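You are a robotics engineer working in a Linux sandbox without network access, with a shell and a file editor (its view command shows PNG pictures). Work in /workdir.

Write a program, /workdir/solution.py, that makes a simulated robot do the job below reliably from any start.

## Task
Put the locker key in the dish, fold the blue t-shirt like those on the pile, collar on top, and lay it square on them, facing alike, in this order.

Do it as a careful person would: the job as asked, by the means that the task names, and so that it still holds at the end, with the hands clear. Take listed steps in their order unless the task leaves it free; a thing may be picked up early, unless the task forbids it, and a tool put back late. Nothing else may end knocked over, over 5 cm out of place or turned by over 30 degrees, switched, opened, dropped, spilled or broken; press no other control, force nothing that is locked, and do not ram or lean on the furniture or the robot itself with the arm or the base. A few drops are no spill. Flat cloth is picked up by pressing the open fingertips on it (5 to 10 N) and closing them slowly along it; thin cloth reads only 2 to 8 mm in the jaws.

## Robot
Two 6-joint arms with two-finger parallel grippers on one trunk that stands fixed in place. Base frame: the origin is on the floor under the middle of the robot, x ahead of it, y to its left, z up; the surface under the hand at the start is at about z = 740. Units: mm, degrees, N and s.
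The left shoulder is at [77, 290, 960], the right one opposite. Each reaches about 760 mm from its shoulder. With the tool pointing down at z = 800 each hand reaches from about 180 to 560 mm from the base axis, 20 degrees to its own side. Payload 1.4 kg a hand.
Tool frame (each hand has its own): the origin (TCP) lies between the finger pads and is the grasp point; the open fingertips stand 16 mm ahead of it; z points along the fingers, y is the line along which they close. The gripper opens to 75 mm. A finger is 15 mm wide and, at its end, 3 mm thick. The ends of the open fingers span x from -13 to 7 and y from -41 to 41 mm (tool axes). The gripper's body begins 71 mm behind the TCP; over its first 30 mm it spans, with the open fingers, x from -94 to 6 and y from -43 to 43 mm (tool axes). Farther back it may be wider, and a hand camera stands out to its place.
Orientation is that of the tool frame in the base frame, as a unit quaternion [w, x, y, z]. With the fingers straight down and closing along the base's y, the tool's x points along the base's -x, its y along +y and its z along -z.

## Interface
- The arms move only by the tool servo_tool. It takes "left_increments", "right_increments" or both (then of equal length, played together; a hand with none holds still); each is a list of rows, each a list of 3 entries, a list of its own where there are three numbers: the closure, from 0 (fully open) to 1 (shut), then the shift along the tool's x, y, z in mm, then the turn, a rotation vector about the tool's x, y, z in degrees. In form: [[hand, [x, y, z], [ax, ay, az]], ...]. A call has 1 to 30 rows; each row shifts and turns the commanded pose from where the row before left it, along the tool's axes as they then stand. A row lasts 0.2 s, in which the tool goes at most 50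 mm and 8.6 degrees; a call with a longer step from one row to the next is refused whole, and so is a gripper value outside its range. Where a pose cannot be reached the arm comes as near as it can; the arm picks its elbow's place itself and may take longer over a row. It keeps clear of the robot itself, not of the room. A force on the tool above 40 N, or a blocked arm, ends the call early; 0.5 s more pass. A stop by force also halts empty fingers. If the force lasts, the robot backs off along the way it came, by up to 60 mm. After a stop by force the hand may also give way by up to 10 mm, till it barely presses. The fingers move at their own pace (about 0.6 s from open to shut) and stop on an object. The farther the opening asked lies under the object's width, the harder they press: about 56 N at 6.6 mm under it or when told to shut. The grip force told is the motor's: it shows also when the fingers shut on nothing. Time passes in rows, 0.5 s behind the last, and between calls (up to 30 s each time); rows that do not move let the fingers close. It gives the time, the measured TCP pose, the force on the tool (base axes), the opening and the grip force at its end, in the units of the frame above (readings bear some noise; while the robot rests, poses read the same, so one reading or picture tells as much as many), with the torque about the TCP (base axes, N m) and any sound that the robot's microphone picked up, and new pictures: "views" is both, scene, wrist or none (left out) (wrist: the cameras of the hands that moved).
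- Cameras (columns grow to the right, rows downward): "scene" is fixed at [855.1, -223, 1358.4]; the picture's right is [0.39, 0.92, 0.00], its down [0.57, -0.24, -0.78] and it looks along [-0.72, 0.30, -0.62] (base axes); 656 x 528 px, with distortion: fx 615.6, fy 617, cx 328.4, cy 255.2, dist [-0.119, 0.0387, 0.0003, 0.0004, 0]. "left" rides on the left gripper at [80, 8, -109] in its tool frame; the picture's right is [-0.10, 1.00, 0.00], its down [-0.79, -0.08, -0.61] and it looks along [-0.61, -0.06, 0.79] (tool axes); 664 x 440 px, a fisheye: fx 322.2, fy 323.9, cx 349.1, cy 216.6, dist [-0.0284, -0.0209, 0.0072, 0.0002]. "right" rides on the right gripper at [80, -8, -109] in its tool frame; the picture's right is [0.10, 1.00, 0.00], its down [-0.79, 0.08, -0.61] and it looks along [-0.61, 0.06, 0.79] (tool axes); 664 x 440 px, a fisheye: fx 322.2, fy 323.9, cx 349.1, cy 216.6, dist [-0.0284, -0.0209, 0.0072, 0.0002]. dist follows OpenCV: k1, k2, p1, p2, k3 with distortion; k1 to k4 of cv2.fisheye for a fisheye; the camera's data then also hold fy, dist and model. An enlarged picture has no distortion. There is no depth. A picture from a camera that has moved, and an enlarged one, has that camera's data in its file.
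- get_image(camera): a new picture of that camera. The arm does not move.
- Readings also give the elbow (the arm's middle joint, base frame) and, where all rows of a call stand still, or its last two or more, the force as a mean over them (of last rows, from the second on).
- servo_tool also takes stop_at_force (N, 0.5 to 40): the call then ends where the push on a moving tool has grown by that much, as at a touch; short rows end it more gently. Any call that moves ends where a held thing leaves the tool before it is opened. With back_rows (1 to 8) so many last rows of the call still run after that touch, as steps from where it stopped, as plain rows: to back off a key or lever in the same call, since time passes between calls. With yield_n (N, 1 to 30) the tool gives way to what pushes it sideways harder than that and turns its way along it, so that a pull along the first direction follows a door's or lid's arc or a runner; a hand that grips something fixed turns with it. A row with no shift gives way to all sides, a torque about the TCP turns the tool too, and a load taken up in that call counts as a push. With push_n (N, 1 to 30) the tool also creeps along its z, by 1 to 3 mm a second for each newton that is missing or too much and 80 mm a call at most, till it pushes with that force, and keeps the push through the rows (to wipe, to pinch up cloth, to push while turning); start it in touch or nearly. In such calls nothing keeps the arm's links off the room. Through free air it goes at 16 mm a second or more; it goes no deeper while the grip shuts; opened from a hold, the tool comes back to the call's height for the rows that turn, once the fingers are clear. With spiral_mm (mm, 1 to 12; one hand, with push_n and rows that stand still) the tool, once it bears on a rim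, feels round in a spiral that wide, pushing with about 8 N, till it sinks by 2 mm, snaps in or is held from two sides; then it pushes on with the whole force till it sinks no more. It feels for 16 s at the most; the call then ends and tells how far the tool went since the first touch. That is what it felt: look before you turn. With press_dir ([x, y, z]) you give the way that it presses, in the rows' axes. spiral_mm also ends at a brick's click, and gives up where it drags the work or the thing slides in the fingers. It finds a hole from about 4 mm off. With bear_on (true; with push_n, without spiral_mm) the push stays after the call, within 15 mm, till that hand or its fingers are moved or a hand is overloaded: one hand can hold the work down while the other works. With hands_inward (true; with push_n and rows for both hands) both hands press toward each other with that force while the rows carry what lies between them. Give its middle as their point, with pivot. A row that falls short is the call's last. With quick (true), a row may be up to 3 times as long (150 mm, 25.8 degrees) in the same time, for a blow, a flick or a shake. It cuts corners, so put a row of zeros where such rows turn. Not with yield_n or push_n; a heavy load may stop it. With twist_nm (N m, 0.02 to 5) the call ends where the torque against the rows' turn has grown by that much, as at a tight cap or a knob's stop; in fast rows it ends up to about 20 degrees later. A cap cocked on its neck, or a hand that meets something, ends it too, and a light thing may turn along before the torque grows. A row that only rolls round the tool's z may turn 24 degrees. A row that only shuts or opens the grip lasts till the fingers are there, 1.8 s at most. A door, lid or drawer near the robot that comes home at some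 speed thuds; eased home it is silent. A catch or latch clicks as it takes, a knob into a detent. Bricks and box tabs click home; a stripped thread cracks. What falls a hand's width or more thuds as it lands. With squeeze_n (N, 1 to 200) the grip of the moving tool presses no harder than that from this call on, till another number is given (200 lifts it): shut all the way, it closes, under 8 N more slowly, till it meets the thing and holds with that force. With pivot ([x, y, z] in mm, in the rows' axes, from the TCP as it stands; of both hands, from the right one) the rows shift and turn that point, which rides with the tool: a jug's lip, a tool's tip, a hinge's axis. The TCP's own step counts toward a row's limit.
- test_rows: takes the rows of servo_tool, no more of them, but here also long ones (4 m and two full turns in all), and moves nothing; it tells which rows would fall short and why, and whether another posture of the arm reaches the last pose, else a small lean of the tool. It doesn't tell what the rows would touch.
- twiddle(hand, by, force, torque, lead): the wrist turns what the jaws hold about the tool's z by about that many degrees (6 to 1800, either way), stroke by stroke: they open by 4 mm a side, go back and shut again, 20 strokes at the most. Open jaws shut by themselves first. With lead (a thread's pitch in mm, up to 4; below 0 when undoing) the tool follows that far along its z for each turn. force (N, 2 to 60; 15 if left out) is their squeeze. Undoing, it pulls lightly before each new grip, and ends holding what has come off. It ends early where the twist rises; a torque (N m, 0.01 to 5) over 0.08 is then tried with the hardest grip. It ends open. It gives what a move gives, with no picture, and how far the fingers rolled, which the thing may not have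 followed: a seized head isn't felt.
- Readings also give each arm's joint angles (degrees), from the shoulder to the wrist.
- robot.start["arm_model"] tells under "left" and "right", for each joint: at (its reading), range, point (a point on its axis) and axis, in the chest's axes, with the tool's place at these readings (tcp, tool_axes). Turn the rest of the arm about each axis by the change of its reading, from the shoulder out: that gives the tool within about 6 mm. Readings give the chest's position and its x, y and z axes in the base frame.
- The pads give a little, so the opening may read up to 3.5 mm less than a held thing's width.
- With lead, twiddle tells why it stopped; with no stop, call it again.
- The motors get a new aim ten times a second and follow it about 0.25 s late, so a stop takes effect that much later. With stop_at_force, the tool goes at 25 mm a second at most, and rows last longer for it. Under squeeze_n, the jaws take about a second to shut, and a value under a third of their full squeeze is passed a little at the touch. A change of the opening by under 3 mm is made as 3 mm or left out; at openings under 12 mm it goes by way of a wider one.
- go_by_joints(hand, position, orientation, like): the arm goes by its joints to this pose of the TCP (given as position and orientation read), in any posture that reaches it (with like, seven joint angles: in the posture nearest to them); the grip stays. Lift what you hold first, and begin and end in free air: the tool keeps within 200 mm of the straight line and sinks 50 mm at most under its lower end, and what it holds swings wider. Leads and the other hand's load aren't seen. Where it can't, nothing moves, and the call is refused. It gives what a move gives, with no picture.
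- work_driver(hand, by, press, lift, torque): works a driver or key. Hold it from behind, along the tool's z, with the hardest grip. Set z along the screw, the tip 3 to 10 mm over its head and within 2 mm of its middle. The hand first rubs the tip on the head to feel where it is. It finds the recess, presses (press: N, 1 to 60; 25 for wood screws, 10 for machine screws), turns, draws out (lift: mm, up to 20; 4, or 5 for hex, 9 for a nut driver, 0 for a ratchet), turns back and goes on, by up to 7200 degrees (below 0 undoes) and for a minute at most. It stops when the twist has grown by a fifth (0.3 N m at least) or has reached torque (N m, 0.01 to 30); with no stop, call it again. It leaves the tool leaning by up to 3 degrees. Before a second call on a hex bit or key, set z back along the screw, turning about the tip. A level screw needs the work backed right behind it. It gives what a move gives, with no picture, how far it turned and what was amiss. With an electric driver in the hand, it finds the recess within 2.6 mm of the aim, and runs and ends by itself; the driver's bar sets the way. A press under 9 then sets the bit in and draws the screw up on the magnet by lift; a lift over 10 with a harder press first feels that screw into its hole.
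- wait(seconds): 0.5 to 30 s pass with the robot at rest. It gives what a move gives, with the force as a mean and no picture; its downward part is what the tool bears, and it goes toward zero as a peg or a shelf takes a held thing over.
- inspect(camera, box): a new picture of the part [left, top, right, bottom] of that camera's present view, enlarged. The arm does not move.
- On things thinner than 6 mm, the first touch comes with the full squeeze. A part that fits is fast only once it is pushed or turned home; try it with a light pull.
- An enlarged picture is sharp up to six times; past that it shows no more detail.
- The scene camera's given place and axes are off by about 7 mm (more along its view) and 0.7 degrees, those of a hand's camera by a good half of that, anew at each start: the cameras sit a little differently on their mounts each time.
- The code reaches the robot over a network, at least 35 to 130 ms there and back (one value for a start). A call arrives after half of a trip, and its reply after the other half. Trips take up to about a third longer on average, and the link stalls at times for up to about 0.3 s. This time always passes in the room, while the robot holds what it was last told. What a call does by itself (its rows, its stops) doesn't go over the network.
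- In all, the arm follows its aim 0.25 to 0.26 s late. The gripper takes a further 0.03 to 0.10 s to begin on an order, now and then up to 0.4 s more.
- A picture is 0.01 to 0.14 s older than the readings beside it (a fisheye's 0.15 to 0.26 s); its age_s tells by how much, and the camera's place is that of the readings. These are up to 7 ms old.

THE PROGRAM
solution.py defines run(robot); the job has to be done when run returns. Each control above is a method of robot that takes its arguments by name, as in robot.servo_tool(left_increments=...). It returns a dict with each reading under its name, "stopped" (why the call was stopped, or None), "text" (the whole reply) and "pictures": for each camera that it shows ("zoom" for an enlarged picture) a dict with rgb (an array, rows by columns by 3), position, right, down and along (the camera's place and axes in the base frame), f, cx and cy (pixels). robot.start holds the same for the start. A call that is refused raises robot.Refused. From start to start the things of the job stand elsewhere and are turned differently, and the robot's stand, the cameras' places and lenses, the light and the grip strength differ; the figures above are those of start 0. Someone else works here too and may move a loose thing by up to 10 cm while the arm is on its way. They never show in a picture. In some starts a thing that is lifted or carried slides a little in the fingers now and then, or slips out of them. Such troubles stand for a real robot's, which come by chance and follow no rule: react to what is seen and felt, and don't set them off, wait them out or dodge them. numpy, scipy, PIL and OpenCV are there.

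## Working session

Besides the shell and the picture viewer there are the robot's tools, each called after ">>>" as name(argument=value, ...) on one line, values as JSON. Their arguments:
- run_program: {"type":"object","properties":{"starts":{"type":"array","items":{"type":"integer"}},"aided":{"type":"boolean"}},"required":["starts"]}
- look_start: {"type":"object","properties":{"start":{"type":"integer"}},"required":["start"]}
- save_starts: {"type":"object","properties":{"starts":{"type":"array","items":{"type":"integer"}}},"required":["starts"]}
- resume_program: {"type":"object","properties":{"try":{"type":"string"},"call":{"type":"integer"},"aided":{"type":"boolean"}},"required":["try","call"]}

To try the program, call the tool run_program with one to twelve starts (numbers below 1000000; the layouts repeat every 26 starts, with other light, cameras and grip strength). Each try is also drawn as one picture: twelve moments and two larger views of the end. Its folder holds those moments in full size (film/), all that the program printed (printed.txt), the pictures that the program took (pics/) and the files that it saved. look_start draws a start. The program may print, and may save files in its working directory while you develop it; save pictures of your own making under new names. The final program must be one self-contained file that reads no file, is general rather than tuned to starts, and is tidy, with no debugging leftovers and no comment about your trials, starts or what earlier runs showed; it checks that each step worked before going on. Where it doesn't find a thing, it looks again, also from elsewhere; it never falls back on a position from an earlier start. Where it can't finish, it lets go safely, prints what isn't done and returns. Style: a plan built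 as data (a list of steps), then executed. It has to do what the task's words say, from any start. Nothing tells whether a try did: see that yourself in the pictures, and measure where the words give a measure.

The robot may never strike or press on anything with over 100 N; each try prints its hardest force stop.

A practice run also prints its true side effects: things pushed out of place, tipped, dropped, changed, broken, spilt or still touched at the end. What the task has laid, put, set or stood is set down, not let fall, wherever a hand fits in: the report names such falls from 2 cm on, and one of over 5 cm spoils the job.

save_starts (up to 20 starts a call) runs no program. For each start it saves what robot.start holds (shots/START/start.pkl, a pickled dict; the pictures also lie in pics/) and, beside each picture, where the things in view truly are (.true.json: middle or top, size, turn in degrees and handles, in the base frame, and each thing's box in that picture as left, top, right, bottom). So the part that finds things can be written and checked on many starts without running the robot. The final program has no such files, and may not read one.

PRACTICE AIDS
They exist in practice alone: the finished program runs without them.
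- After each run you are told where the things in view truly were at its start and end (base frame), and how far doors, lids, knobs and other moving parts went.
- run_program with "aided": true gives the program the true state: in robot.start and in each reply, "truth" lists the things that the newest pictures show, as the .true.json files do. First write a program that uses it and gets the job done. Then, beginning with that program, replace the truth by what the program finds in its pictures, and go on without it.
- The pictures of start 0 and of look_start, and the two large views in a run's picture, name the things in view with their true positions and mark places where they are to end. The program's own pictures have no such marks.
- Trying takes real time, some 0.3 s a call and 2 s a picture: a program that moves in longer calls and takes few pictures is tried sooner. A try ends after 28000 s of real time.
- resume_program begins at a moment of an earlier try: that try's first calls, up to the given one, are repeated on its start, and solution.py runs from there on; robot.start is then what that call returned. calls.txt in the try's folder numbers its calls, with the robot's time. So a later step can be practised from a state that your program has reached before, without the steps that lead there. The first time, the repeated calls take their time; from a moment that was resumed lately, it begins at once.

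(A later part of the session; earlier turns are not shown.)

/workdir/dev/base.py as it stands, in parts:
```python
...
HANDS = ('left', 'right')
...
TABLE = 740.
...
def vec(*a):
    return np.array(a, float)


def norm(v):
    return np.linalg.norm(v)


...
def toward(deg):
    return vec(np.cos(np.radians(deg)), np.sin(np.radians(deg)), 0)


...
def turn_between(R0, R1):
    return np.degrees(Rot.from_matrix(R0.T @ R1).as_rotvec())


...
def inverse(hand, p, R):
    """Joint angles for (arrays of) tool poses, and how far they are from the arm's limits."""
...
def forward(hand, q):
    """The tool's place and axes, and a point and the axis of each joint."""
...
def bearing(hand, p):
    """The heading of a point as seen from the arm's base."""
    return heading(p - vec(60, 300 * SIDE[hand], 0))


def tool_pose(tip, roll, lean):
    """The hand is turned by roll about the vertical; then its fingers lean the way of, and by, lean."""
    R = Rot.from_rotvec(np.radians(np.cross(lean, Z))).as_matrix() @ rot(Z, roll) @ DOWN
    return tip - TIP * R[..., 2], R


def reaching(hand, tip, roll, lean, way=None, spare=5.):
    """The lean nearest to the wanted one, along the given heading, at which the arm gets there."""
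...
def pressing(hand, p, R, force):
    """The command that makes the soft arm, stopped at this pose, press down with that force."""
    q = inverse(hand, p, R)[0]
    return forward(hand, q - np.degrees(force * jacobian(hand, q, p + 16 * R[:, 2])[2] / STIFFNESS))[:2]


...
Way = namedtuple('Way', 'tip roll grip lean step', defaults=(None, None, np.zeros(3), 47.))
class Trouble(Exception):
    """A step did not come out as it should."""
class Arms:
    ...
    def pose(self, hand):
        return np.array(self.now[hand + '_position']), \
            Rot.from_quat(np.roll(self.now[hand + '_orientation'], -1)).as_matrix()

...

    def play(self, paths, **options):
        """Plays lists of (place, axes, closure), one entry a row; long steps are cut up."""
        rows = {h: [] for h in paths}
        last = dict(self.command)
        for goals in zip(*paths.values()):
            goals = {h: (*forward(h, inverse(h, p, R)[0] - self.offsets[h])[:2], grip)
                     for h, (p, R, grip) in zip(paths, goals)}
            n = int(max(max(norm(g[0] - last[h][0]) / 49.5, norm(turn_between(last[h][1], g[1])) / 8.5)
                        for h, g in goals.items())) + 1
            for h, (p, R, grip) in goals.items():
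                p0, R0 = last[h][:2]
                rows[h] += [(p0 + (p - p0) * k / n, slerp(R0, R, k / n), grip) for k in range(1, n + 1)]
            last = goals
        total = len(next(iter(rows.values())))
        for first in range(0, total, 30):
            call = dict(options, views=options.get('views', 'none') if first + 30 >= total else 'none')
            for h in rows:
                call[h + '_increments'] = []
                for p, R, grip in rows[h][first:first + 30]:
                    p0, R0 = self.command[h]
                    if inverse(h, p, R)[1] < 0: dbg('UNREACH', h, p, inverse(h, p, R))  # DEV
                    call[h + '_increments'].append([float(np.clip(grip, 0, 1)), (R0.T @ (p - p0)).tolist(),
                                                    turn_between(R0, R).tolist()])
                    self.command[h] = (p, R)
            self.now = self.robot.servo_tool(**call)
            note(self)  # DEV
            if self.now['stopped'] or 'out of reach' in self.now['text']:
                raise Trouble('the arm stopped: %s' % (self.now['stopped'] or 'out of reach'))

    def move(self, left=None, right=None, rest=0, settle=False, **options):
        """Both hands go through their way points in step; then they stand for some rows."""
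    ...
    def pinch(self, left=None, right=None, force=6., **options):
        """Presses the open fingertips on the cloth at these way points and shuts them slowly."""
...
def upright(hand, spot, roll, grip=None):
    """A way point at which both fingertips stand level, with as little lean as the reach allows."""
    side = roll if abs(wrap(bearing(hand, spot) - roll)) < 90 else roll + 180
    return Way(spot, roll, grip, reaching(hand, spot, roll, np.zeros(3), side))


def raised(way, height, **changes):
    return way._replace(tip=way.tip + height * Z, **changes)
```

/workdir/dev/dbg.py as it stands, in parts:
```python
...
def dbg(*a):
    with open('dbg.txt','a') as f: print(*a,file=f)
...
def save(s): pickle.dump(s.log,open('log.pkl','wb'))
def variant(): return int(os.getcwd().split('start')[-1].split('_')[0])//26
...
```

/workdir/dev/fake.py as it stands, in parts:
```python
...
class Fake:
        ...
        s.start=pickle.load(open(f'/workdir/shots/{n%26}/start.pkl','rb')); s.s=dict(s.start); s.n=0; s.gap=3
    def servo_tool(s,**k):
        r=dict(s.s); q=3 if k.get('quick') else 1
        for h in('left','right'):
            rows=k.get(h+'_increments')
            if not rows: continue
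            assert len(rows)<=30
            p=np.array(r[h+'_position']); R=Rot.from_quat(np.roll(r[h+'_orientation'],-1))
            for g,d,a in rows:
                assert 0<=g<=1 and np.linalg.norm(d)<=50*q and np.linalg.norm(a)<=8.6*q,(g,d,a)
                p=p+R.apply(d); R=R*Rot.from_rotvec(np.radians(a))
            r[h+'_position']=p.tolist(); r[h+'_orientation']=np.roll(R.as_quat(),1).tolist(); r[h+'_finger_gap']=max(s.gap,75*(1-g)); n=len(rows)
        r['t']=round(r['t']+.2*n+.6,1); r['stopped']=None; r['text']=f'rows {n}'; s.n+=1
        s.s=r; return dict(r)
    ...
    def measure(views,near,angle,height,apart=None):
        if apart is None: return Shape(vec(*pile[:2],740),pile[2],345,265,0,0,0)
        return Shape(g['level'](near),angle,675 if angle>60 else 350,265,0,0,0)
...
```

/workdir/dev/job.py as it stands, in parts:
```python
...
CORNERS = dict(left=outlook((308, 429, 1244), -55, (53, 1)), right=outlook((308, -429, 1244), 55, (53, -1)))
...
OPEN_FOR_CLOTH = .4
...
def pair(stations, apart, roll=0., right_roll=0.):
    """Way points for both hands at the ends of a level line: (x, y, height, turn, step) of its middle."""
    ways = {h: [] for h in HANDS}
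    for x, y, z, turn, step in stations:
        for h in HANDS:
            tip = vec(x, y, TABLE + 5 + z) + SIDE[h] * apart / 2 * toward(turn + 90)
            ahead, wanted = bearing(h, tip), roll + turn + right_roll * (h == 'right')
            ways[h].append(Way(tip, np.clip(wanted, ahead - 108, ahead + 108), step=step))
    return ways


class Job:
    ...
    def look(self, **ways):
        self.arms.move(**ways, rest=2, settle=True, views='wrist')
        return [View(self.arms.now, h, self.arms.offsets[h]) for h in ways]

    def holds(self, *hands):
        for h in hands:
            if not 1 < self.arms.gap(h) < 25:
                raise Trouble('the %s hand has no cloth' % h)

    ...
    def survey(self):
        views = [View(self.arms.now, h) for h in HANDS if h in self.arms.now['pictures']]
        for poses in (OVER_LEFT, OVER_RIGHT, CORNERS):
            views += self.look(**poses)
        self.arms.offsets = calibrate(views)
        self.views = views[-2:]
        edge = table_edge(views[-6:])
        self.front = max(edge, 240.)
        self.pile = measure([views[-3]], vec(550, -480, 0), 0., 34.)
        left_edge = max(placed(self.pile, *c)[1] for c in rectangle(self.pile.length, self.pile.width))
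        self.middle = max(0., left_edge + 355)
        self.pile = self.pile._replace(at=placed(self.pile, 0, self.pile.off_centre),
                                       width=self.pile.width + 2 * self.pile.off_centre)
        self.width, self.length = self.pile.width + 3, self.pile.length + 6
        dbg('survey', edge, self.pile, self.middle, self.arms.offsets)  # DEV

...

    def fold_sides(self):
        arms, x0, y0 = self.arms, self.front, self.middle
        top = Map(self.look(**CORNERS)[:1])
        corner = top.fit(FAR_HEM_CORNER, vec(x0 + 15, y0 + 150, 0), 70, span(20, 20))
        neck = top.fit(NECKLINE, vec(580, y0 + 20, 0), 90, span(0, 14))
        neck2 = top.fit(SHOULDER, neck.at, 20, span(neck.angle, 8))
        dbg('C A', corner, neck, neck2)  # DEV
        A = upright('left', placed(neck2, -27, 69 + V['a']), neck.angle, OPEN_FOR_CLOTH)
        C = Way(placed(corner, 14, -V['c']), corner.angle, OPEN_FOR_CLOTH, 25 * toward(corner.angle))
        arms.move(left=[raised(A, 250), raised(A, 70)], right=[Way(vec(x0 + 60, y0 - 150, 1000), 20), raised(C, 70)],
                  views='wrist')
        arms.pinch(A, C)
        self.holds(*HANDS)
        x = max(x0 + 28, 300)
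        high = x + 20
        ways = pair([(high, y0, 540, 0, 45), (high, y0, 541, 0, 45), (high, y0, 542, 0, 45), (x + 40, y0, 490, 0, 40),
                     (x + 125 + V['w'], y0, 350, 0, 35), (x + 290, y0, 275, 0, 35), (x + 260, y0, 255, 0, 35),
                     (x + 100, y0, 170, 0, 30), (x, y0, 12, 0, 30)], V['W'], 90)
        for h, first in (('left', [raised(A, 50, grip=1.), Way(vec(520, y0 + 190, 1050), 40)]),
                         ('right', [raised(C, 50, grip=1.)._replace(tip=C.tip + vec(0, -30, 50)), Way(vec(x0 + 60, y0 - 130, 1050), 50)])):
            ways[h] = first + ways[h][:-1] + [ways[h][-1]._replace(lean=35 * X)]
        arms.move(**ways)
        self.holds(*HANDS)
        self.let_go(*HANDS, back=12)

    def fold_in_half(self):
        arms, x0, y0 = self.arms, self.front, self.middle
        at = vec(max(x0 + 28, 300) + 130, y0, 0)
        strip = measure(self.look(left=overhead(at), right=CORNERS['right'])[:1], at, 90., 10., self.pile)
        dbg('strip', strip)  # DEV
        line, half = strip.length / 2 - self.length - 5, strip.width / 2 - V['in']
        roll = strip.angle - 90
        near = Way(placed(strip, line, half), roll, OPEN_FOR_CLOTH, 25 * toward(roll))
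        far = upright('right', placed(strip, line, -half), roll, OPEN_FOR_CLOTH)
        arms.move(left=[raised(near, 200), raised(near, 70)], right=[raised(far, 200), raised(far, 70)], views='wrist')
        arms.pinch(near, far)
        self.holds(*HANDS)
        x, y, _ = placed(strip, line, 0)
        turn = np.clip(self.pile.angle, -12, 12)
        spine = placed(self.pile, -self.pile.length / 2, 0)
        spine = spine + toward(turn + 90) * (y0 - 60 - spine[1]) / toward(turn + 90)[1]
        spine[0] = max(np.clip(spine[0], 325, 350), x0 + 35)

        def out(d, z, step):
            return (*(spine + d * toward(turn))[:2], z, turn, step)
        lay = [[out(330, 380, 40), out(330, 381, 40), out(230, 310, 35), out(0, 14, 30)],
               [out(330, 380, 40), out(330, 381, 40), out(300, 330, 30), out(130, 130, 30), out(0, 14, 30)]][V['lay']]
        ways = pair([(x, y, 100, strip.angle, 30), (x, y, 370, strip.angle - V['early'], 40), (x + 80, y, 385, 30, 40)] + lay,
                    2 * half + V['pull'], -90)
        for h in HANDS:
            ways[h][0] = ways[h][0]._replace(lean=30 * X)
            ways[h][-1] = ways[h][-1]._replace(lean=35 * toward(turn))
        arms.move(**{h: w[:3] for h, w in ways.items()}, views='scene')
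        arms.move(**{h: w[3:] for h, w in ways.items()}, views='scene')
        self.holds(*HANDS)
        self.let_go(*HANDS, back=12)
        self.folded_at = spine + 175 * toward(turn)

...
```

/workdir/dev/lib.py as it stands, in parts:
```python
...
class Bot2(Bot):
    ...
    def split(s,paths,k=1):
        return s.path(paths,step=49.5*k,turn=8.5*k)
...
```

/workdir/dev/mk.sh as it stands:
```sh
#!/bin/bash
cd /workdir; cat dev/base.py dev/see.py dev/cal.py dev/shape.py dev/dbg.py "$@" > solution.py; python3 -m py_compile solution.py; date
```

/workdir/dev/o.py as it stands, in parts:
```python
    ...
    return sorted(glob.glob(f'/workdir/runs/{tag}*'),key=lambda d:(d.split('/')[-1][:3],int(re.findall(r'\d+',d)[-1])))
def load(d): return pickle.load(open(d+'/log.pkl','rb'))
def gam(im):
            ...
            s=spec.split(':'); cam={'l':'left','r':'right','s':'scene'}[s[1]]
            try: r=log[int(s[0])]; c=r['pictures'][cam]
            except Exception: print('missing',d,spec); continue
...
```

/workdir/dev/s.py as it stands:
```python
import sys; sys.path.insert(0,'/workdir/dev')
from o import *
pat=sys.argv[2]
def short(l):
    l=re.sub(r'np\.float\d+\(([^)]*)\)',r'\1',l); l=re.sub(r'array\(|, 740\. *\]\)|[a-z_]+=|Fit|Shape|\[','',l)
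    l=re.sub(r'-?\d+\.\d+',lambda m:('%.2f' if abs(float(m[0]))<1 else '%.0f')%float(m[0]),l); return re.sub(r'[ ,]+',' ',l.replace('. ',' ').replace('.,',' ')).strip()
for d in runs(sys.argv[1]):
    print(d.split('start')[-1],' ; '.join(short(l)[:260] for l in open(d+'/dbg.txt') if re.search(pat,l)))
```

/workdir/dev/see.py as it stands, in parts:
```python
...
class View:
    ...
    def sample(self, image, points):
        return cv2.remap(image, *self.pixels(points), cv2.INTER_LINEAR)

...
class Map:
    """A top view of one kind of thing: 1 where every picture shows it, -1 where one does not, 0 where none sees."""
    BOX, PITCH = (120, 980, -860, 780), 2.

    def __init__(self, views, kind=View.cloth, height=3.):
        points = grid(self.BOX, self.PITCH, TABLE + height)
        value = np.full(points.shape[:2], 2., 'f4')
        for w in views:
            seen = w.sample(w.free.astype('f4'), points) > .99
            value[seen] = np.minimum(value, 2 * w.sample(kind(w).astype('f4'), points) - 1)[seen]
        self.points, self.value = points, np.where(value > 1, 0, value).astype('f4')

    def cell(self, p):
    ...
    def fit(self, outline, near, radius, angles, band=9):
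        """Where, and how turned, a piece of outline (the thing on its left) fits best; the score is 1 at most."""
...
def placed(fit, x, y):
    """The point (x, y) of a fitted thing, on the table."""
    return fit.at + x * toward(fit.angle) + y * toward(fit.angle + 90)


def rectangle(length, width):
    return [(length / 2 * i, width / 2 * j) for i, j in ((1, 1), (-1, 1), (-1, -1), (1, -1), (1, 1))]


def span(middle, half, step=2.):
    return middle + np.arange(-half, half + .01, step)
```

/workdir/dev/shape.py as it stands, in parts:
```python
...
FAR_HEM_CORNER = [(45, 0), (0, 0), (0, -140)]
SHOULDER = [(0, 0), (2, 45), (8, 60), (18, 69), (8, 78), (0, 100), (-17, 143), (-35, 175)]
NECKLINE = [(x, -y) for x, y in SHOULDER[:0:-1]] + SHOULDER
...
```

```bash
cd /workdir && head -8 runs/015_start3/dbg.txt | cut -c1-900; wc runs/015_start3/dbg.txt
```

```text
{'stopped': None, 'text': 'right hand would fall short: row 15 (row 15: the arm would meet the other arm; short by 4.0 mm and 0.0 degrees; another posture of the arm reaches the last pose)', 'right hand would fall short': 'row 15 (row 15: the arm would meet the other arm; short by 4.0 mm and 0.0 degrees; another posture of the arm reaches the last pose)', 'truth': [{'name': 'locker key', 'centre': [339.0, -194.0, 748.0], 'size': [58.0, 34.0, 17.0], 'yaw': 101.0, 'tilt': 0, 'foot_top_z': [740.0, 757.0]}, {'name': 'dish', 'top': [479.0, 390.0, 744.0], 'size': [94.0, 94.0], 'yaw': -88.0}, {'name': 'blue t-shirt', 'centre': [467.0, 16.0, 755.0], 'corners': [[648.0, 304.0, 742.0], [287.0, 276.0, 742.0], [454.0, -215.0, 773.0], [496.0, -210.0, 783.0]], 'top_z': 803.0, 'own_corners': [[648.0, 304.0, 742.0], [287.0, 276.0, 742.0], [372.0, 12.0, 741.0], [561.0, 31.0, 741.0]], 'lies_open': 0.39, '
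0 275 0 0 k0 0 lean 14 right hand would fall short: row 15 (row 15: the arm would meet the other arm; short by 4.0 mm and 0.0 degrees; another posture of the arm reaches the last pose)
0 275 0 -15 k0 0 lean 8 right hand would fall short: row 14, 15 (row 14: the arm would meet the other arm; short by 7.0 mm and 0.0 degrees; another posture of the arm reaches the last pose)
0 275 12 0 k0 0 lean 14 left hand would fall short: row 2, 3, 4, 5, 6, 7, 8, 9, 10, 11, 12, 13, 14, 15 (row 2: the arm would meet the robot's body; short by 27.0 mm and 0.0 degrees; no clear posture reaches the last pose from here; it does with the tool turned by [-21.0, 21.0, -4.0] degrees about the base axes)
0 275 12 -15 k0 0 lean 8 left hand would fall short: row 2, 3, 4, 5, 6, 7, 8, 9, 10, 11, 12, 13, 14, 15 (row 2: the arm would meet the robot's body; short by 17.0 mm and 0.0 degrees; no clear posture reaches the last pose from here; it does with the tool turned by [-14.0, 4.0, -3.0] degrees about the base axes)
0 275 25 0 k0 0 lean 14 left hand would fall short: row 2, 3, 4, 5, 6, 7, 8, 9, 10, 11, 12, 13, 14, 15 (row 2: the arm would meet the robot's body; short by 68.0 mm and 0.0 degrees; no clear posture reaches the last pose from here; it does with the tool turned by [-19.0, 21.0, -9.0] degrees about the base axes)
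0 275 25 -15 k0 0 lean 8 left hand would fall short: row 2, 3, 4, 5, 6, 7, 8, 9, 10, 11, 12, 13, 14, 15 (row 2: the arm would meet the robot's body; short by 68.0 mm and 0.0 degrees; no clear posture reaches the last pose from here; it does with the tool turned by [-13.0, 25.0, -9.0] degrees about the base axes)
0 305 0 0 k0 0 lean 20 right hand would fall short: row 15 (row 15: the arm would meet the other arm; short by 5.0 mm and 2.0 degrees; another posture of the arm reaches the last pose)
   73  3528 16245 runs/015_start3/dbg.txt
```

```bash
cd /workdir && python3 - <<'EOF'
import re
out=[]
for l in list(open('runs/015_start3/dbg.txt'))[1:]:
    p=l.split()
    if 'unreach' in l[:30]: out.append(l.strip()); continue
    k0=int(p[5]); s=' '.join(p[:4])+' rl'+p[7]
    for h,row,why in re.findall(r'(left|right) hand would fall short: row [\d, ]+ \(row (\d+): ([^;]*);',l):
        s+=f' {h[0]}:'+(f'sep{290-12*(int(row)-4+k0)}' if int(row)>3 else 'row'+row)+('B' if 'body' in why else 'A' if 'other arm' in why else why[:20])
    out.append(s)
for i in range(0,len(out),3): print(' || '.join(f'{o:40s}' for o in out[i:i+3]))
EOF
grep -h "truly\|folded" runs/014_start3/*.txt | head -2 | cut -c1-200; python3 - <<'EOF'
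import pickle,glob,json
for n in range(26):
    for f in glob.glob(f'/workdir/shots/{n}/pics/*.true.json'):
        j=json.load(open(f))
        for t in (j if isinstance(j,list) else j.get('things',j.get('truth',[]))):
            if 'folded' in t['name']: print(n,t['centre'][:2],t.get('yaw'),end='; '); break
        else: continue
        break
EOF
```

```text
0 275 0 0 rl14 r:sep158A                 || 0 275 0 -15 rl8 r:sep170A                || 0 275 12 0 rl14 l:row2B                 
0 275 12 -15 rl8 l:row2B                 || 0 275 25 0 rl14 l:row2B                  || 0 275 25 -15 rl8 l:row2B                
0 305 0 0 rl20 r:sep158A                 || 0 305 0 -15 rl16 r:sep158A               || 0 305 12 0 rl20                         
0 305 12 -15 rl16                        || 0 305 25 0 rl20 l:row2B                  || 0 305 25 -15 rl16                       
0 340 0 0 rl28 r:sep290A                 || 0 340 0 -15 rl26 r:sep290A               || 0 340 12 0 rl28                         
0 340 12 -15 rl26                        || 0 340 25 0 rl28                          || 0 340 25 -15 rl26                       
0 385 0 0 rl38 r:sep290A                 || 0 385 0 -15 rl38 r:sep290A               || 0 385 12 0 rl38 r:sep290A               
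0 385 12 -15 rl38 r:sep290A              || 0 385 25 0 rl38 r:sep290A                || 0 385 25 -15 rl38                       
70 275 0 0 rl26 r:sep290A                || 70 275 0 -15 rl24                        || 70 275 12 0 rl26 l:row2B                
70 275 12 -15 rl24 l:row2B               || 70 275 25 0 rl26 l:row2B                 || 70 275 25 -15 rl24 l:row2B              
70 305 0 0 rl34 r:sep290A                || 70 305 0 -15 rl32 r:sep290A              || 70 305 12 0 rl34 r:sep230A              
70 305 12 -15 rl32                       || 70 305 25 0 rl34 l:row2B                 || 70 305 25 -15 rl32                      
70 340 0 0 rl42 r:sep290A                || 70 340 0 -15 rl42 r:sep290A              || 70 340 12 0 rl42 r:sep290A              
70 340 12 -15 rl42 r:sep290A             || 70 340 25 0 rl42                         || 70 340 25 -15 rl42                      
70 385 0 0 rl52 r:sep290A                || 70 385 0 -15 rl56 r:sep290A              || 70 385 12 0 rl52 r:sep290A              
70 385 12 -15 rl56 r:sep290A             || 70 385 25 0 rl52 r:sep290A               || 70 385 25 -15 rl56 r:sep290A            
140 275 0 0 rl44 r:sep290A               || 140 275 0 -15 rl48 r:sep290A             || 140 275 12 0 rl44 l:row2B r:sep290A     
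140 275 12 -15 rl48 l:row2B r:sep290A    || 140 275 25 0 rl44 l:row2B                || 140 275 25 -15 rl48 l:row2B             
140 305 0 0 rl52 r:sep290A               || 140 305 0 -15 rl58 r:sep290A             || 140 305 12 0 rl52 r:sep290A             
140 305 12 -15 rl58 r:sep290A            || 140 305 25 0 rl52 l:row2B r:sep290A      || 140 305 25 -15 rl58 r:sep254A           
140 340 0 0 rl60 r:row3A                 || 140 340 0 -15 rl70 r:sep278A             || 140 340 12 0 rl60 r:sep278A             
140 340 12 -15 rl70 r:sep278A            || 140 340 25 0 rl60 r:sep278A              || 140 340 25 -15 rl70 r:sep278A           
140 385 0 0 rl80 r:sep230A               || 140 385 0 -15 rl80 r:sep206A             || 140 385 12 0 rl80 r:row3A               
140 385 12 -15 rl80 r:sep206A            || 140 385 25 0 rl80 r:sep230A              || 140 385 25 -15 rl80 r:sep206A           
1 [557.0, -435.0] -92.0; 2 [475.0, -369.0] -88.0; 4 [548.0, -534.0] -84.0; 5 [537.0, -522.0] -89.0; 6 [624.0, -412.0] -84.0; 7 [491.0, -405.0] -86.0; 14 [495.0, -542.0] -101.0; 16 [476.0, -539.0] -88.0; 18 [555.0, -393.0] -90.0; 22 [472.0, -413.0] -95.0; 24 [542.0, -533.0] -82.0; 25 [523.0, -555.0] -93.0; 
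```

```bash
cd /workdir && python3 - <<'EOF'
import re
b=open('dev/base.py').read()
b=b.replace('''    def play(self, paths, **options):''','''    def aim(self, hand, p, R):
        """The command that brings the hand truly to this pose."""
        return forward(hand, inverse(hand, p, R)[0] - self.offsets[hand])[:2]

    def row(self, before, p, R, grip):
        p0, R0 = before[:2]
        return [float(np.clip(grip, 0, 1)), (R0.T @ (p - p0)).tolist(), turn_between(R0, R).tolist()]

    def clear(self, **ways):
        """Whether the arms can go through these way points and press at the last, without meeting anything of the robot."""
        call = {}
        for h, points in ways.items():
            poses = [tool_pose(w.tip, w.roll, reaching(h, w.tip, w.roll, w.lean)) for w in points]
            if min(inverse(h, *pose)[1] for pose in poses) < 1:
                return False
            poses = [self.command[h]] + [self.aim(h, *pose) for pose in poses + [pressing(h, *poses[-1], 7.)]]
            call[h + '_increments'] = [self.row(a, *b, 0.) for a, b in zip(poses, poses[1:])]
        text = self.robot.test_rows(**call)['text']
        if 'fall short' in text: dbg('test', text[:150])  # DEV
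        return 'would fall short' not in text

    def play(self, paths, **options):''')
b=b.replace('''            goals = {h: (*forward(h, inverse(h, p, R)[0] - self.offsets[h])[:2], grip)
                     for h, (p, R, grip) in zip(paths, goals)}''','''            goals = {h: (*self.aim(h, p, R), grip) for h, (p, R, grip) in zip(paths, goals)}''')
b=b.replace('''                    p0, R0 = self.command[h]
                    if inverse''','''                    if inverse''').replace('''                    call[h + '_increments'].append([float(np.clip(grip, 0, 1)), (R0.T @ (p - p0)).tolist(),
                                                    turn_between(R0, R).tolist()])''','''                    call[h + '_increments'].append(self.row(self.command[h], p, R, grip))''')
open('dev/base.py','w').write(b)

s=open('dev/see.py').read()
s=s.replace('''    """A top view of one kind of thing: 1 where every picture shows it, -1 where one does not, 0 where none sees."""''','''    """A top view of one kind of thing, by the nearest camera: 1 where it is, -1 where it is not, 0 where none sees."""''')
s=s.replace('''        value = np.full(points.shape[:2], 2., 'f4')
        for w in views:
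            seen = w.sample(w.free.astype('f4'), points) > .99
            value[seen] = np.minimum(value, 2 * w.sample(kind(w).astype('f4'), points) - 1)[seen]
        self.points, self.value = points, np.where(value > 1, 0, value).astype('f4')
''','''        self.points, self.value = points, np.zeros(points.shape[:2], 'f4')
        nearest = np.full(self.value.shape, np.inf)
        for w in views:
            distance = np.linalg.norm(points - w.at, axis=2)
            seen = (w.sample(w.free.astype('f4'), points) > .99) & (distance < nearest)
            self.value[seen], nearest[seen] = 2 * w.sample(kind(w).astype('f4'), points)[seen] - 1, distance[seen]
''')
open('dev/see.py','w').write(s)

j=open('dev/job.py').read()
j=j.replace('''        left_edge = max(placed(self.pile, *c)[1] for c in rectangle(self.pile.length, self.pile.width))
        self.middle = max(0., left_edge + 355)''','''        side = np.array([placed(self.pile, x, self.pile.width / 2) for x in span(0, self.pile.length / 2, 10)])
        self.middle = max(0., side[side[:, 0] < max(self.front + 320, side[1, 0]), 1].max() + 348)''')
a=j.index('    def fold_sides(self):'); c=j.index('        x = max(x0 + 28, 300)')
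j=j[:a]+'''    def first_clear(self, choices):
        """The first choice of grasps, one for each hand, that the arms can take."""
        for grasps in choices:
            if self.arms.clear(**{h: [raised(w, 170), raised(w, 70), w] for h, w in grasps.items()}):
                dbg('choice', [(round(w.roll), round(norm(w.lean))) for w in grasps.values()])  # DEV
                return grasps
        raise Trouble('the arms cannot take the cloth there')

    def take(self, choices, **options):
        """Pinches the cloth up with the first of these grasps that the arms can take."""
        grasps = self.first_clear(choices)
        self.arms.move(**{h: [raised(w, 170), raised(w, 70)] for h, w in grasps.items()}, **options)
        self.arms.pinch(**grasps)
        self.holds(*grasps)
        return grasps

    def fold_sides(self):
        arms, x0, y0 = self.arms, self.front, self.middle
        top = Map(self.look(**CORNERS)[:1])
        corner = top.fit(FAR_HEM_CORNER, vec(x0 + 15, y0 + 150, 0), 70, span(20, 20))
        dbg('C', corner)  # DEV
        arms.move(right=Way(vec(x0 + 80, y0 - 150, 1000), 30))
        C = self.take(dict(right=upright('right', placed(corner, 14, -V['c']), corner.angle + k, OPEN_FOR_CLOTH))
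                      for k in (0, 12, 24, 36))['right']
        arms.move(right=[raised(C, 50, grip=1.), Way(vec(290, y0 - 90, TABLE + x0 + 60), 45, step=35)])
        top = Map(self.look(left=CORNERS['left']))
        neck = top.fit(NECKLINE, vec(580, y0 + 20, 0), 90, span(0, 14))
        neck2 = top.fit(SHOULDER, neck.at, 20, span(neck.angle, 8))
        dbg('A', neck, neck2)  # DEV
        A = self.take([dict(left=upright('left', placed(neck2, -27, 69 + V['a']), neck.angle, OPEN_FOR_CLOTH))])['left']
'''+j[c:]
j=j.replace('''        x = max(x0 + 28, 300)
''','''        x = self.strip_x = max(x0 + 15, 295)
''')
j=j.replace('''('right', [raised(C, 50, grip=1.)._replace(tip=C.tip + vec(0, -30, 50)), Way(vec(x0 + 60, y0 - 130, 1050), 50)])):''','''('right', [arms.way['right'], Way(vec(x0 + 60, y0 - 150, TABLE + x0 + 90), 55)])):''')
a=j.index("        at = vec(max(x0 + 28, 300) + 130, y0, 0)"); c=j.index("        x, y, _ = placed(strip, line, 0)")
j=j[:a]+'''        strip = measure(self.look(**CORNERS), vec(self.strip_x + 130, y0, 0), 90., 8., self.pile)
        dbg('strip', strip)  # DEV
        line, half = strip.length / 2 - self.length - 5, strip.width / 2 - V['in']
        roll = strip.angle - 90
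        arms.move(left=Way(vec(380, 250, 1050), -20), right=Way(vec(450, -200, 1050), 10))
        grasps = self.take(dict(left=Way(placed(strip, line, half), roll - a, OPEN_FOR_CLOTH, lean * toward(roll - a)),
                                right=upright('right', placed(strip, line, -half), roll + b, OPEN_FOR_CLOTH))
                           for a, b in ((0, 0), (12, 0), (15, 12), (24, 20), (32, 28), (42, 36))[V['mis']:] for lean in (14, 25, 36))
'''+j[c:]
a=j.index("        for h in HANDS:\n            ways[h][0] = ways[h][0]._replace(lean=30 * X)"); c=j.index("        arms.move(**{h: w[:3]")
j=j[:a]+'''        for h, grasp in grasps.items():
            ways[h] = [w._replace(roll=max(w.roll + V['keep'] * (grasp.roll - roll), bearing(h, w.tip) - 108)) for w in ways[h]]
            ways[h][0] = raised(grasp, 100, grip=1., step=30)
            ways[h][1] = ways[h][1]._replace(lean=grasp.lean)
            ways[h][-1] = ways[h][-1]._replace(lean=35 * toward(turn))
'''+j[c:]
j=j.replace("(x, y, 370, strip.angle - V['early'], 40)","(x, y - 20, 370, strip.angle - V['early'], 40)")
open('dev/job.py','w').write(j)
f=open('dev/fake.py').read()
f=f.replace("    def servo_tool(s,**k):","    def test_rows(s,**k): return dict(text='')\n    def servo_tool(s,**k):")
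open('dev/fake.py','w').write(f)
EOF
cat > dev/e9.py <<'EOF'
V={}
def run(robot):
    v=variant()%12
    V.update(rho=20,roll=120,a=60,c=108,w=15,W=630,lay=v//2%2,early=12,pull=14,h=[90,150][v%2],mis=[0,3][v//3%2],keep=1,
             g=[(10,0,.4),(14,-90,.4),(14,0,.25)][v//4]); V['in']=16
    j=Job(robot)
    try:
        for step in (j.survey,j.key_into_dish,j.make_room,j.spread,j.fold_sides,j.fold_in_half,j.dish_back,j.stack,j.check):
            dbg('==',step.__name__); step()
    except Trouble as e: dbg('TROUBLE',e); print(e)
    finally: save(j.arms)
EOF
dev/mk.sh dev/job.py dev/e9.py; python3 dev/fake.py 0 "3,240,(540,-446,12)" "29,340,(557,-435,-2)" "81,240,(475,-369,2)" "107,190,(495,-542,-11)" "133,290,(624,-412,6)" "159,290,(523,-555,-3)"
```

```text
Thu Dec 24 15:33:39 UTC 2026
== 3 240 (540, -446, 12) 163.6
== 29 340 (557, -435, -2) 165.4
== 81 240 (475, -369, 2) 165.2
== 107 190 (495, -542, -11) 170.8
== 133 290 (624, -412, 6) 166.8
== 159 290 (523, -555, -3) 165.2
```

>>> run_program(starts=[3,26,59,89,117,146,174,204,232,238,275,294])

```text
start 3: the program ran to its end; ended at 187 s after 67 calls; force stops 0; side effects: none; picture: runs/016_start3/film.png
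truly, at the start (base frame, mm): locker key middle [339.0, -194.0, 748.0], turned 101.0 degrees; dish top [479.0, 390.0, 744.0], turned -88.0 degrees; blue t-shirt middle [467.0, 16.0, 755.0], its own corners (two of the hem, then the upper outer ends) [[648.0, 304.0, 742.0], [287.0, 276.0, 742.0], [372.0, 12.0, 741.0], [561.0, 31.0, 741.0]], the middle of its top edge [453.0, -71.0, 772.0], 39% lying open; dish middle [479.0, 390.0, 752.0], turned -88.0 degrees
truly, at the end (base frame, mm): locker key middle [458.0, 374.0, 752.0], turned 175.0 degrees; dish top [479.0, 398.0, 744.0], turned -90.0 degrees; blue t-shirt middle [519.0, -340.0, 780.0], its own corners (two of the hem, then the upper outer ends) [[456.0, -90.0, 743.0], [624.0, -273.0, 741.0], [606.0, -384.0, 780.0], [512.0, -128.0, 751.0]], the middle of its top edge [662.0, -354.0, 781.0], 30% lying open; folded blue t-shirt middle [542.0, -454.0, 769.0], turned -78.0 degrees; folded blue t-shirt middle [558.0, -452.0, 749.0], turned -80.0 degrees

start 26: the program ran to its end; ended at 184 s after 70 calls; force stops 0; side effects: none; picture: runs/016_start26/film.png
truly, at the start (base frame, mm): locker key middle [303.0, -184.0, 748.0], turned 86.0 degrees; dish top [340.0, 257.0, 744.0], turned -86.0 degrees; blue t-shirt middle [467.0, -84.0, 755.0], its own corners (two of the hem, then the upper outer ends) [[648.0, 204.0, 742.0], [287.0, 176.0, 742.0], [372.0, -88.0, 741.0], [561.0, -69.0, 741.0]], the middle of its top edge [453.0, -171.0, 772.0], 39% lying open; dish middle [340.0, 257.0, 752.0], turned -86.0 degrees
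truly, at the end (base frame, mm): locker key middle [341.0, 265.0, 752.0], turned 139.0 degrees; dish top [342.0, 263.0, 744.0], turned -87.0 degrees; blue t-shirt middle [480.0, -474.0, 783.0], its own corners (two of the hem, then the upper outer ends) [[564.0, -295.0, 742.0], [561.0, -627.0, 781.0], [550.0, -541.0, 786.0], [555.0, -376.0, 744.0]], the middle of its top edge [641.0, -481.0, 786.0], 30% lying open; folded blue t-shirt middle [491.0, -568.0, 769.0], turned -83.0 degrees; folded blue t-shirt middle [507.0, -565.0, 749.0], turned -85.0 degrees

start 59: the program ran to its end; ended at 189 s after 73 calls; force stops 0; side effects: none; picture: runs/016_start59/film.png
truly, at the start (base frame, mm): locker key middle [302.0, -99.0, 748.0], turned 104.0 degrees; dish top [357.0, 350.0, 744.0], turned -92.0 degrees; blue t-shirt middle [467.0, 16.0, 755.0], its own corners (two of the hem, then the upper outer ends) [[648.0, 304.0, 742.0], [287.0, 276.0, 742.0], [372.0, 12.0, 741.0], [561.0, 31.0, 741.0]], the middle of its top edge [453.0, -71.0, 772.0], 39% lying open; dish middle [357.0, 350.0, 752.0], turned -92.0 degrees
truly, at the end (base frame, mm): locker key middle [364.0, 363.0, 752.0], turned 175.0 degrees; dish top [359.0, 360.0, 744.0], turned -92.0 degrees; blue t-shirt middle [496.0, -330.0, 782.0], its own corners (two of the hem, then the upper outer ends) [[574.0, -160.0, 742.0], [544.0, -452.0, 782.0], [543.0, -396.0, 780.0], [573.0, -224.0, 741.0]], the middle of its top edge [633.0, -287.0, 781.0], 29% lying open; folded blue t-shirt middle [491.0, -412.0, 769.0], turned -86.0 degrees; folded blue t-shirt middle [507.0, -413.0, 749.0], turned -89.0 degrees

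start 89: the program ran to its end; ended at 132 s after 44 calls; force stops 0; side effects: crew tee is still touched; picture: runs/016_start89/film.png
truly, at the start (base frame, mm): locker key middle [320.0, -144.0, 748.0], turned 106.0 degrees; dish top [393.0, 340.0, 744.0], turned -109.0 degrees; blue t-shirt middle [467.0, -34.0, 755.0], its own corners (two of the hem, then the upper outer ends) [[648.0, 254.0, 742.0], [287.0, 226.0, 742.0], [372.0, -38.0, 741.0], [561.0, -19.0, 741.0]], the middle of its top edge [453.0, -121.0, 772.0], 39% lying open; dish middle [393.0, 340.0, 752.0], turned -109.0 degrees; folded blue t-shirt middle [543.0, -500.0, 769.0], turned -80.0 degrees; folded blue t-shirt middle [559.0, -497.0, 749.0], turned -82.0 degrees
truly, at the end (base frame, mm): locker key middle [389.0, 441.0, 752.0], turned 170.0 degrees; dish top [390.0, 447.0, 744.0], turned -111.0 degrees; blue t-shirt middle [420.0, 34.0, 747.0], its own corners (two of the hem, then the upper outer ends) [[388.0, -307.0, 742.0], [480.0, -300.0, 742.0], [342.0, 179.0, 741.0], [482.0, 220.0, 745.0]], the middle of its top edge [413.0, 330.0, 742.0], 50% lying open
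the left hand has no cloth

start 117: the program ran to its end; ended at 207 s after 69 calls; force stops 0; side effects: none; picture: runs/016_start117/film.png
truly, at the start (base frame, mm): locker key middle [300.0, -273.0, 748.0], turned 57.0 degrees; dish top [384.0, 335.0, 744.0], turned -73.0 degrees; blue t-shirt middle [467.0, -34.0, 755.0], its own corners (two of the hem, then the upper outer ends) [[648.0, 254.0, 742.0], [287.0, 226.0, 742.0], [372.0, -38.0, 741.0], [561.0, -19.0, 741.0]], the middle of its top edge [453.0, -121.0, 772.0], 39% lying open; dish middle [384.0, 335.0, 752.0], turned -73.0 degrees
truly, at the end (base frame, mm): locker key middle [383.0, 351.0, 752.0], turned 151.0 degrees; dish top [385.0, 345.0, 744.0], turned -72.0 degrees; blue t-shirt middle [539.0, -424.0, 787.0], its own corners (two of the hem, then the upper outer ends) [[637.0, -296.0, 745.0], [648.0, -450.0, 781.0], [581.0, -491.0, 798.0], [534.0, -274.0, 751.0]], the middle of its top edge [673.0, -335.0, 796.0], 28% lying open; folded blue t-shirt middle [571.0, -497.0, 769.0], turned -81.0 degrees; folded blue t-shirt middle [587.0, -492.0, 749.0], turned -83.0 degrees

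start 146: the program ran to its end; ended at 206 s after 69 calls; force stops 0; side effects: none; picture: runs/016_start146/film.png
truly, at the start (base frame, mm): locker key middle [367.0, -302.0, 748.0], turned 67.0 degrees; dish top [380.0, 266.0, 744.0], turned -117.0 degrees; blue t-shirt middle [467.0, -84.0, 755.0], its own corners (two of the hem, then the upper outer ends) [[648.0, 204.0, 742.0], [287.0, 176.0, 742.0], [372.0, -88.0, 741.0], [561.0, -69.0, 741.0]], the middle of its top edge [453.0, -171.0, 772.0], 39% lying open; dish middle [380.0, 266.0, 752.0], turned -117.0 degrees; folded blue t-shirt middle [476.0, -539.0, 769.0], turned -88.0 degrees; folded blue t-shirt middle [494.0, -545.0, 749.0], turned -91.0 degrees
truly, at the end (base frame, mm): locker key middle [374.0, 266.0, 752.0], turned 130.0 degrees; dish top [373.0, 269.0, 744.0], turned -116.0 degrees; blue t-shirt middle [461.0, -387.0, 780.0], its own corners (two of the hem, then the upper outer ends) [[484.0, -135.0, 751.0], [586.0, -329.0, 742.0], [497.0, -485.0, 785.0], [492.0, -174.0, 757.0]], the middle of its top edge [546.0, -410.0, 781.0], 26% lying open; folded blue t-shirt middle [476.0, -539.0, 769.0], turned -88.0 degrees; folded blue t-shirt middle [494.0, -545.0, 749.0], turned -91.0 degrees

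start 174: the program ran to its end; ended at 177 s after 67 calls; force stops 0; side effects: crew tee is still touched; picture: runs/016_start174/film.png
truly, at the start (base frame, mm): locker key middle [302.0, -183.0, 748.0], turned 50.0 degrees; dish top [321.0, 424.0, 744.0], turned -95.0 degrees; blue t-shirt middle [467.0, 16.0, 755.0], its own corners (two of the hem, then the upper outer ends) [[648.0, 304.0, 742.0], [287.0, 276.0, 742.0], [372.0, 12.0, 741.0], [561.0, 31.0, 741.0]], the middle of its top edge [453.0, -71.0, 772.0], 39% lying open; dish middle [321.0, 424.0, 752.0], turned -95.0 degrees; folded blue t-shirt middle [555.0, -393.0, 769.0], turned -90.0 degrees; folded blue t-shirt middle [573.0, -401.0, 749.0], turned -92.0 degrees
truly, at the end (base frame, mm): locker key middle [321.0, 427.0, 752.0], turned 160.0 degrees; dish top [321.0, 427.0, 744.0], turned -96.0 degrees; blue t-shirt middle [523.0, 23.0, 754.0], its own corners (two of the hem, then the upper outer ends) [[630.0, 168.0, 748.0], [589.0, -82.0, 742.0], [631.0, -106.0, 741.0], [633.0, 155.0, 743.0]], the middle of its top edge [696.0, 14.0, 742.0], 37% lying open; folded blue t-shirt middle [555.0, -393.0, 769.0], turned -90.0 degrees; folded blue t-shirt middle [573.0, -401.0, 749.0], turned -92.0 degrees
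the arm stopped: out of reach

start 204: the program ran to its end; ended at 174 s after 57 calls; force stops 0; side effects: none; picture: runs/016_start204/film.png
truly, at the start (base frame, mm): locker key middle [291.0, -192.0, 748.0], turned 66.0 degrees; dish top [380.0, 447.0, 744.0], turned -77.0 degrees; blue t-shirt middle [467.0, 16.0, 755.0], its own corners (two of the hem, then the upper outer ends) [[648.0, 304.0, 742.0], [287.0, 276.0, 742.0], [372.0, 12.0, 741.0], [561.0, 31.0, 741.0]], the middle of its top edge [453.0, -71.0, 772.0], 39% lying open; dish middle [380.0, 447.0, 752.0], turned -77.0 degrees; folded blue t-shirt middle [472.0, -413.0, 769.0], turned -95.0 degrees
truly, at the end (base frame, mm): locker key middle [379.0, 453.0, 752.0], turned 161.0 degrees; dish top [379.0, 454.0, 744.0], turned -77.0 degrees; blue t-shirt middle [503.0, 31.0, 757.0], its own corners (two of the hem, then the upper outer ends) [[633.0, 117.0, 742.0], [535.0, -68.0, 742.0], [561.0, -182.0, 741.0], [597.0, 40.0, 743.0]], the middle of its top edge [675.0, 89.0, 742.0], 33% lying open; folded blue t-shirt middle [472.0, -413.0, 769.0], turned -95.0 degrees; folded blue t-shirt middle [488.0, -428.0, 749.0], turned -97.0 degrees
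the arm stopped: out of reach

start 232: the program ran to its end; ended at 207 s after 77 calls; force stops 0; side effects: none; picture: runs/016_start232/film.png
truly, at the start (base frame, mm): locker key middle [328.0, -306.0, 748.0], turned 100.0 degrees; dish top [479.0, 326.0, 744.0], turned -75.0 degrees; blue t-shirt middle [467.0, -84.0, 755.0], its own corners (two of the hem, then the upper outer ends) [[648.0, 204.0, 742.0], [287.0, 176.0, 742.0], [372.0, -88.0, 741.0], [561.0, -69.0, 741.0]], the middle of its top edge [453.0, -171.0, 772.0], 39% lying open; dish middle [479.0, 326.0, 752.0], turned -75.0 degrees; folded blue t-shirt middle [542.0, -533.0, 769.0], turned -82.0 degrees; folded blue t-shirt middle [558.0, -530.0, 749.0], turned -85.0 degrees
truly, at the end (base frame, mm): locker key middle [475.0, 324.0, 752.0], turned -133.0 degrees; dish top [477.0, 330.0, 744.0], turned -75.0 degrees; blue t-shirt middle [510.0, -408.0, 779.0], its own corners (two of the hem, then the upper outer ends) [[495.0, -152.0, 751.0], [577.0, -414.0, 793.0], [575.0, -459.0, 782.0], [514.0, -186.0, 755.0]], the middle of its top edge [645.0, -433.0, 781.0], 27% lying open; folded blue t-shirt middle [546.0, -554.0, 769.0], turned -79.0 degrees; folded blue t-shirt middle [562.0, -550.0, 749.0], turned -82.0 degrees

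start 238: the program ran to its end; ended at 207 s after 68 calls; force stops 0; side effects: none; picture: runs/016_start238/film.png
truly, at the start (base frame, mm): locker key middle [389.0, -299.0, 748.0], turned 89.0 degrees; dish top [459.0, 266.0, 744.0], turned -112.0 degrees; blue t-shirt middle [517.0, -84.0, 755.0], its own corners (two of the hem, then the upper outer ends) [[698.0, 204.0, 742.0], [337.0, 176.0, 742.0], [422.0, -88.0, 741.0], [611.0, -69.0, 741.0]], the middle of its top edge [503.0, -171.0, 772.0], 39% lying open; dish middle [459.0, 266.0, 752.0], turned -112.0 degrees
truly, at the end (base frame, mm): locker key middle [462.0, 280.0, 752.0], turned 141.0 degrees; dish top [461.0, 275.0, 744.0], turned -111.0 degrees; blue t-shirt middle [519.0, -439.0, 784.0], its own corners (two of the hem, then the upper outer ends) [[607.0, -292.0, 742.0], [544.0, -420.0, 791.0], [593.0, -489.0, 799.0], [494.0, -300.0, 748.0]], the middle of its top edge [628.0, -369.0, 756.0], 29% lying open; folded blue t-shirt middle [550.0, -546.0, 769.0], turned -83.0 degrees; folded blue t-shirt middle [567.0, -545.0, 749.0], turned -86.0 degrees

start 275: the program ran to its end; ended at 69 s after 23 calls; force stops 0; side effects: crew tee is still touched; picture: runs/016_start275/film.png
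truly, at the start (base frame, mm): locker key middle [269.0, -183.0, 748.0], turned 41.0 degrees; dish top [319.0, 377.0, 744.0], turned -122.0 degrees; blue t-shirt middle [417.0, 16.0, 755.0], its own corners (two of the hem, then the upper outer ends) [[598.0, 304.0, 742.0], [237.0, 276.0, 742.0], [322.0, 12.0, 741.0], [511.0, 31.0, 741.0]], the middle of its top edge [403.0, -71.0, 772.0], 39% lying open; dish middle [319.0, 377.0, 752.0], turned -122.0 degrees; folded blue t-shirt middle [488.0, -429.0, 769.0], turned -73.0 degrees; folded blue t-shirt middle [503.0, -432.0, 749.0], turned -75.0 degrees
truly, at the end (base frame, mm): locker key middle [306.0, 521.0, 752.0], turned 151.0 degrees; dish top [310.0, 523.0, 744.0], turned -123.0 degrees; blue t-shirt middle [420.0, -65.0, 757.0], its own corners (two of the hem, then the upper outer ends) [[405.0, 283.0, 741.0], [284.0, -115.0, 783.0], [329.0, -102.0, 742.0], [493.0, 16.0, 741.0]], the middle of its top edge [441.0, -127.0, 776.0], 31% lying open; dish middle [310.0, 523.0, 752.0], turned -123.0 degrees; folded blue t-shirt middle [488.0, -429.0, 769.0], turned -73.0 degrees; folded blue t-shirt middle [503.0, -432.0, 749.0], turned -75.0 degrees
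the left hand has no cloth

start 294: the program ran to its end; ended at 126 s after 43 calls; force stops 0; side effects: none; picture: runs/016_start294/film.png
truly, at the start (base frame, mm): locker key middle [373.0, -114.0, 748.0], turned 94.0 degrees; dish top [476.0, 399.0, 744.0], turned -116.0 degrees; blue t-shirt middle [517.0, 16.0, 755.0], its own corners (two of the hem, then the upper outer ends) [[698.0, 304.0, 742.0], [337.0, 276.0, 742.0], [422.0, 12.0, 741.0], [611.0, 31.0, 741.0]], the middle of its top edge [503.0, -71.0, 772.0], 39% lying open; folded blue t-shirt middle [537.0, -429.0, 769.0], turned -88.0 degrees; folded blue t-shirt middle [555.0, -435.0, 749.0], turned -91.0 degrees; dish middle [476.0, 399.0, 752.0], turned -116.0 degrees
truly, at the end (base frame, mm): locker key middle [467.0, 499.0, 752.0], turned 159.0 degrees; dish top [469.0, 502.0, 744.0], turned -117.0 degrees; blue t-shirt middle [426.0, 128.0, 751.0], its own corners (two of the hem, then the upper outer ends) [[387.0, -237.0, 742.0], [387.0, -178.0, 742.0], [361.0, 280.0, 741.0], [473.0, 300.0, 759.0]], the middle of its top edge [442.0, 416.0, 742.0], 48% lying open
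the arm stopped: out of reach
```

```bash
cd /workdir; python3 dev/s.py 016 'strip|TROUBLE|^C|^A|choice|package|^end' | cut -c1-420
```

```text
3 C (270 196 18 0.89) ; choice (18 0)] ; A (558 60 4 0.76) (558 60 4 0.74) ; choice (4 0)] ; strip (416 58 91 683 254 4 5 -19) ; choice (-14 14) (13 24)] ; package (482 -2 -8 353 276 -14 26 4) ; end ( 510 -367 740 ]) 21 334 421 11 28 -76)
26 C (264 138 20 0.83) ; choice (20 0)] ; A (580 -10 0.00 0.74) (584 -10 2 0.79) ; choice (0 10)] ; strip (412 12 91 673 269 4 7 -5) ; choice (-23 14) (21 18)] ; package (496 -99 -10 394 250 -10 14 56) ; end ( 462 -483 740 ]) 22 356 394 15 21 -13)
59 C (266 234 16 0.81) ; choice (16 4)] ; A (558 84 4 0.69) (558 82 4 0.64) ; choice (4 0)] ; strip (414 96 94 652 281 3 6 -7) ; choice (-28 14) (32 28)] ; package (515 -8 -13 419 270 -12 19 46) ; end ( 465 -353 740 ]) 21 361 357 17 32 -5)
89 C (256 132 22 0.84) ; choice (22 0)] ; A (550 12 4 0.77) (548 16 4 0.79) ; choice (4 0)] ; strip (408 20 89 658 263 2 21 -5) ; choice (-25 14) (19 16)] ; TROUBLE the left hand has no cloth
117 C (288 152 24 0.83) ; choice (24 0)] ; A (592 2 -2 0.69) (588 -6 -6 0.73) ; choice (-2 16)] ; strip (417 16 91 707 265 -3 11 -24) ; choice (-23 14) (21 20)] ; package (511 -94 -11 377 252 -14 24 15) ; end ( 547 -415 740 ]) 10 333 382 -4 29 -24)
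146 C (250 146 22 0.87) ; choice (22 0)] ; A (592 -22 0.00 0.65) (586 -18 -2 0.79) ; choice (0 14)] ; strip (408 21 91 677 265 2 15 3) ; choice (-23 14) (21 18)] ; package ( 485 -120 740 ]) -18 363 260 -16 25 47) ; end ( 443 -436 740 ]) -1 333 436 7 76 inf)
174 C (266 250 18 0.88) ; choice (18 8)] ; A (578 106 4 0.78) (576 102 2 0.80) ; choice (4 2)] ; strip (418 101 91 684 258 0.43 8 -17) ; choice (-23 25) (21 30)] ; package (517 -19 -19 385 274 -16 21 28) ; TROUBLE the arm stopped: out of reach
204 C (266 232 18 0.83) ; choice (18 4)] ; A (566 124 8 0.64) (566 112 6 0.53) ; choice (8 0)] ; strip (432 93 89 662 244 -4 14 7) ; choice (-1 25) (-1 32)] ; package (484 -16 -19 352 235 -12 12 58) ; TROUBLE the arm stopped: out of reach
232 C (262 150 18 0.82) ; choice (18 0)] ; A (562 14 2 0.77) (564 18 4 0.80) ; choice (2 4)] ; strip (408 18 91 681 261 6 8 -12) ; choice (-23 14) (21 18)] ; package (486 -82 -9 356 242 -10 13 23) ; end ( 502 -496 740 ]) -49 369 338 -18 111 inf)
238 C (316 146 22 0.83) ; choice (22 0)] ; A (600 -2 0.00 0.78) (602 4 2 0.79) ; choice (0 14)] ; strip (420 29 88 670 259 -12 18 -17) ; choice (-26 14) (18 20)] ; package (500 -94 -14 396 251 -14 12 14) ; end ( 530 -454 740 ]) -12 346 408 -11 46 -57)
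275 TROUBLE the left hand has no cloth
294 C (298 214 24 0.86) ; choice (24 8)] ; A (568 86 0.00 0.75) (568 86 0.00 0.75) ; choice (0 2)] ; strip (417 94 88 682 250 -6 23 -15) ; choice (-26 14) (18 28)] ; TROUBLE the arm stopped: out of reach
```

```bash
cd /workdir && python3 - <<'EOF'
s=open('dev/o.py').read()
s=s.replace("def load(d):","""def index(d,key):
    if re.fullmatch(r'-?\\d+',key): return int(key)
    m=re.fullmatch(r'(.*?)([+-]\\d+)?',key); n=0
    for l in open(d+'/dbg.txt'):
        if l[0]=='#': n=int(l[1:].split()[0])
        elif l.lstrip('= ').startswith(m[1]): return n+int(m[2] or 0)
def load(d):""").replace("r=log[int(s[0])]","r=log[index(d,s[0])]")
open('dev/o.py','w').write(s)
EOF
python3 dev/o.py 016 4 480 220,640,-380,480 strip:l && cp view/s.png view/a.png && python3 dev/o.py 016 5 380 250,780,-330,200 package:r && cp view/s.png view/b.png;  python3 dev/o.py 016 4 400 250,800,-750,-100 end:r
```

```text
missing /workdir/runs/016_start275 strip:l
missing /workdir/runs/016_start89 package:r
missing /workdir/runs/016_start275 package:r
missing /workdir/runs/016_start294 package:r
missing /workdir/runs/016_start89 end:r
missing /workdir/runs/016_start174 end:r
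missing /workdir/runs/016_start204 end:r
missing /workdir/runs/016_start275 end:r
missing /workdir/runs/016_start294 end:r
```

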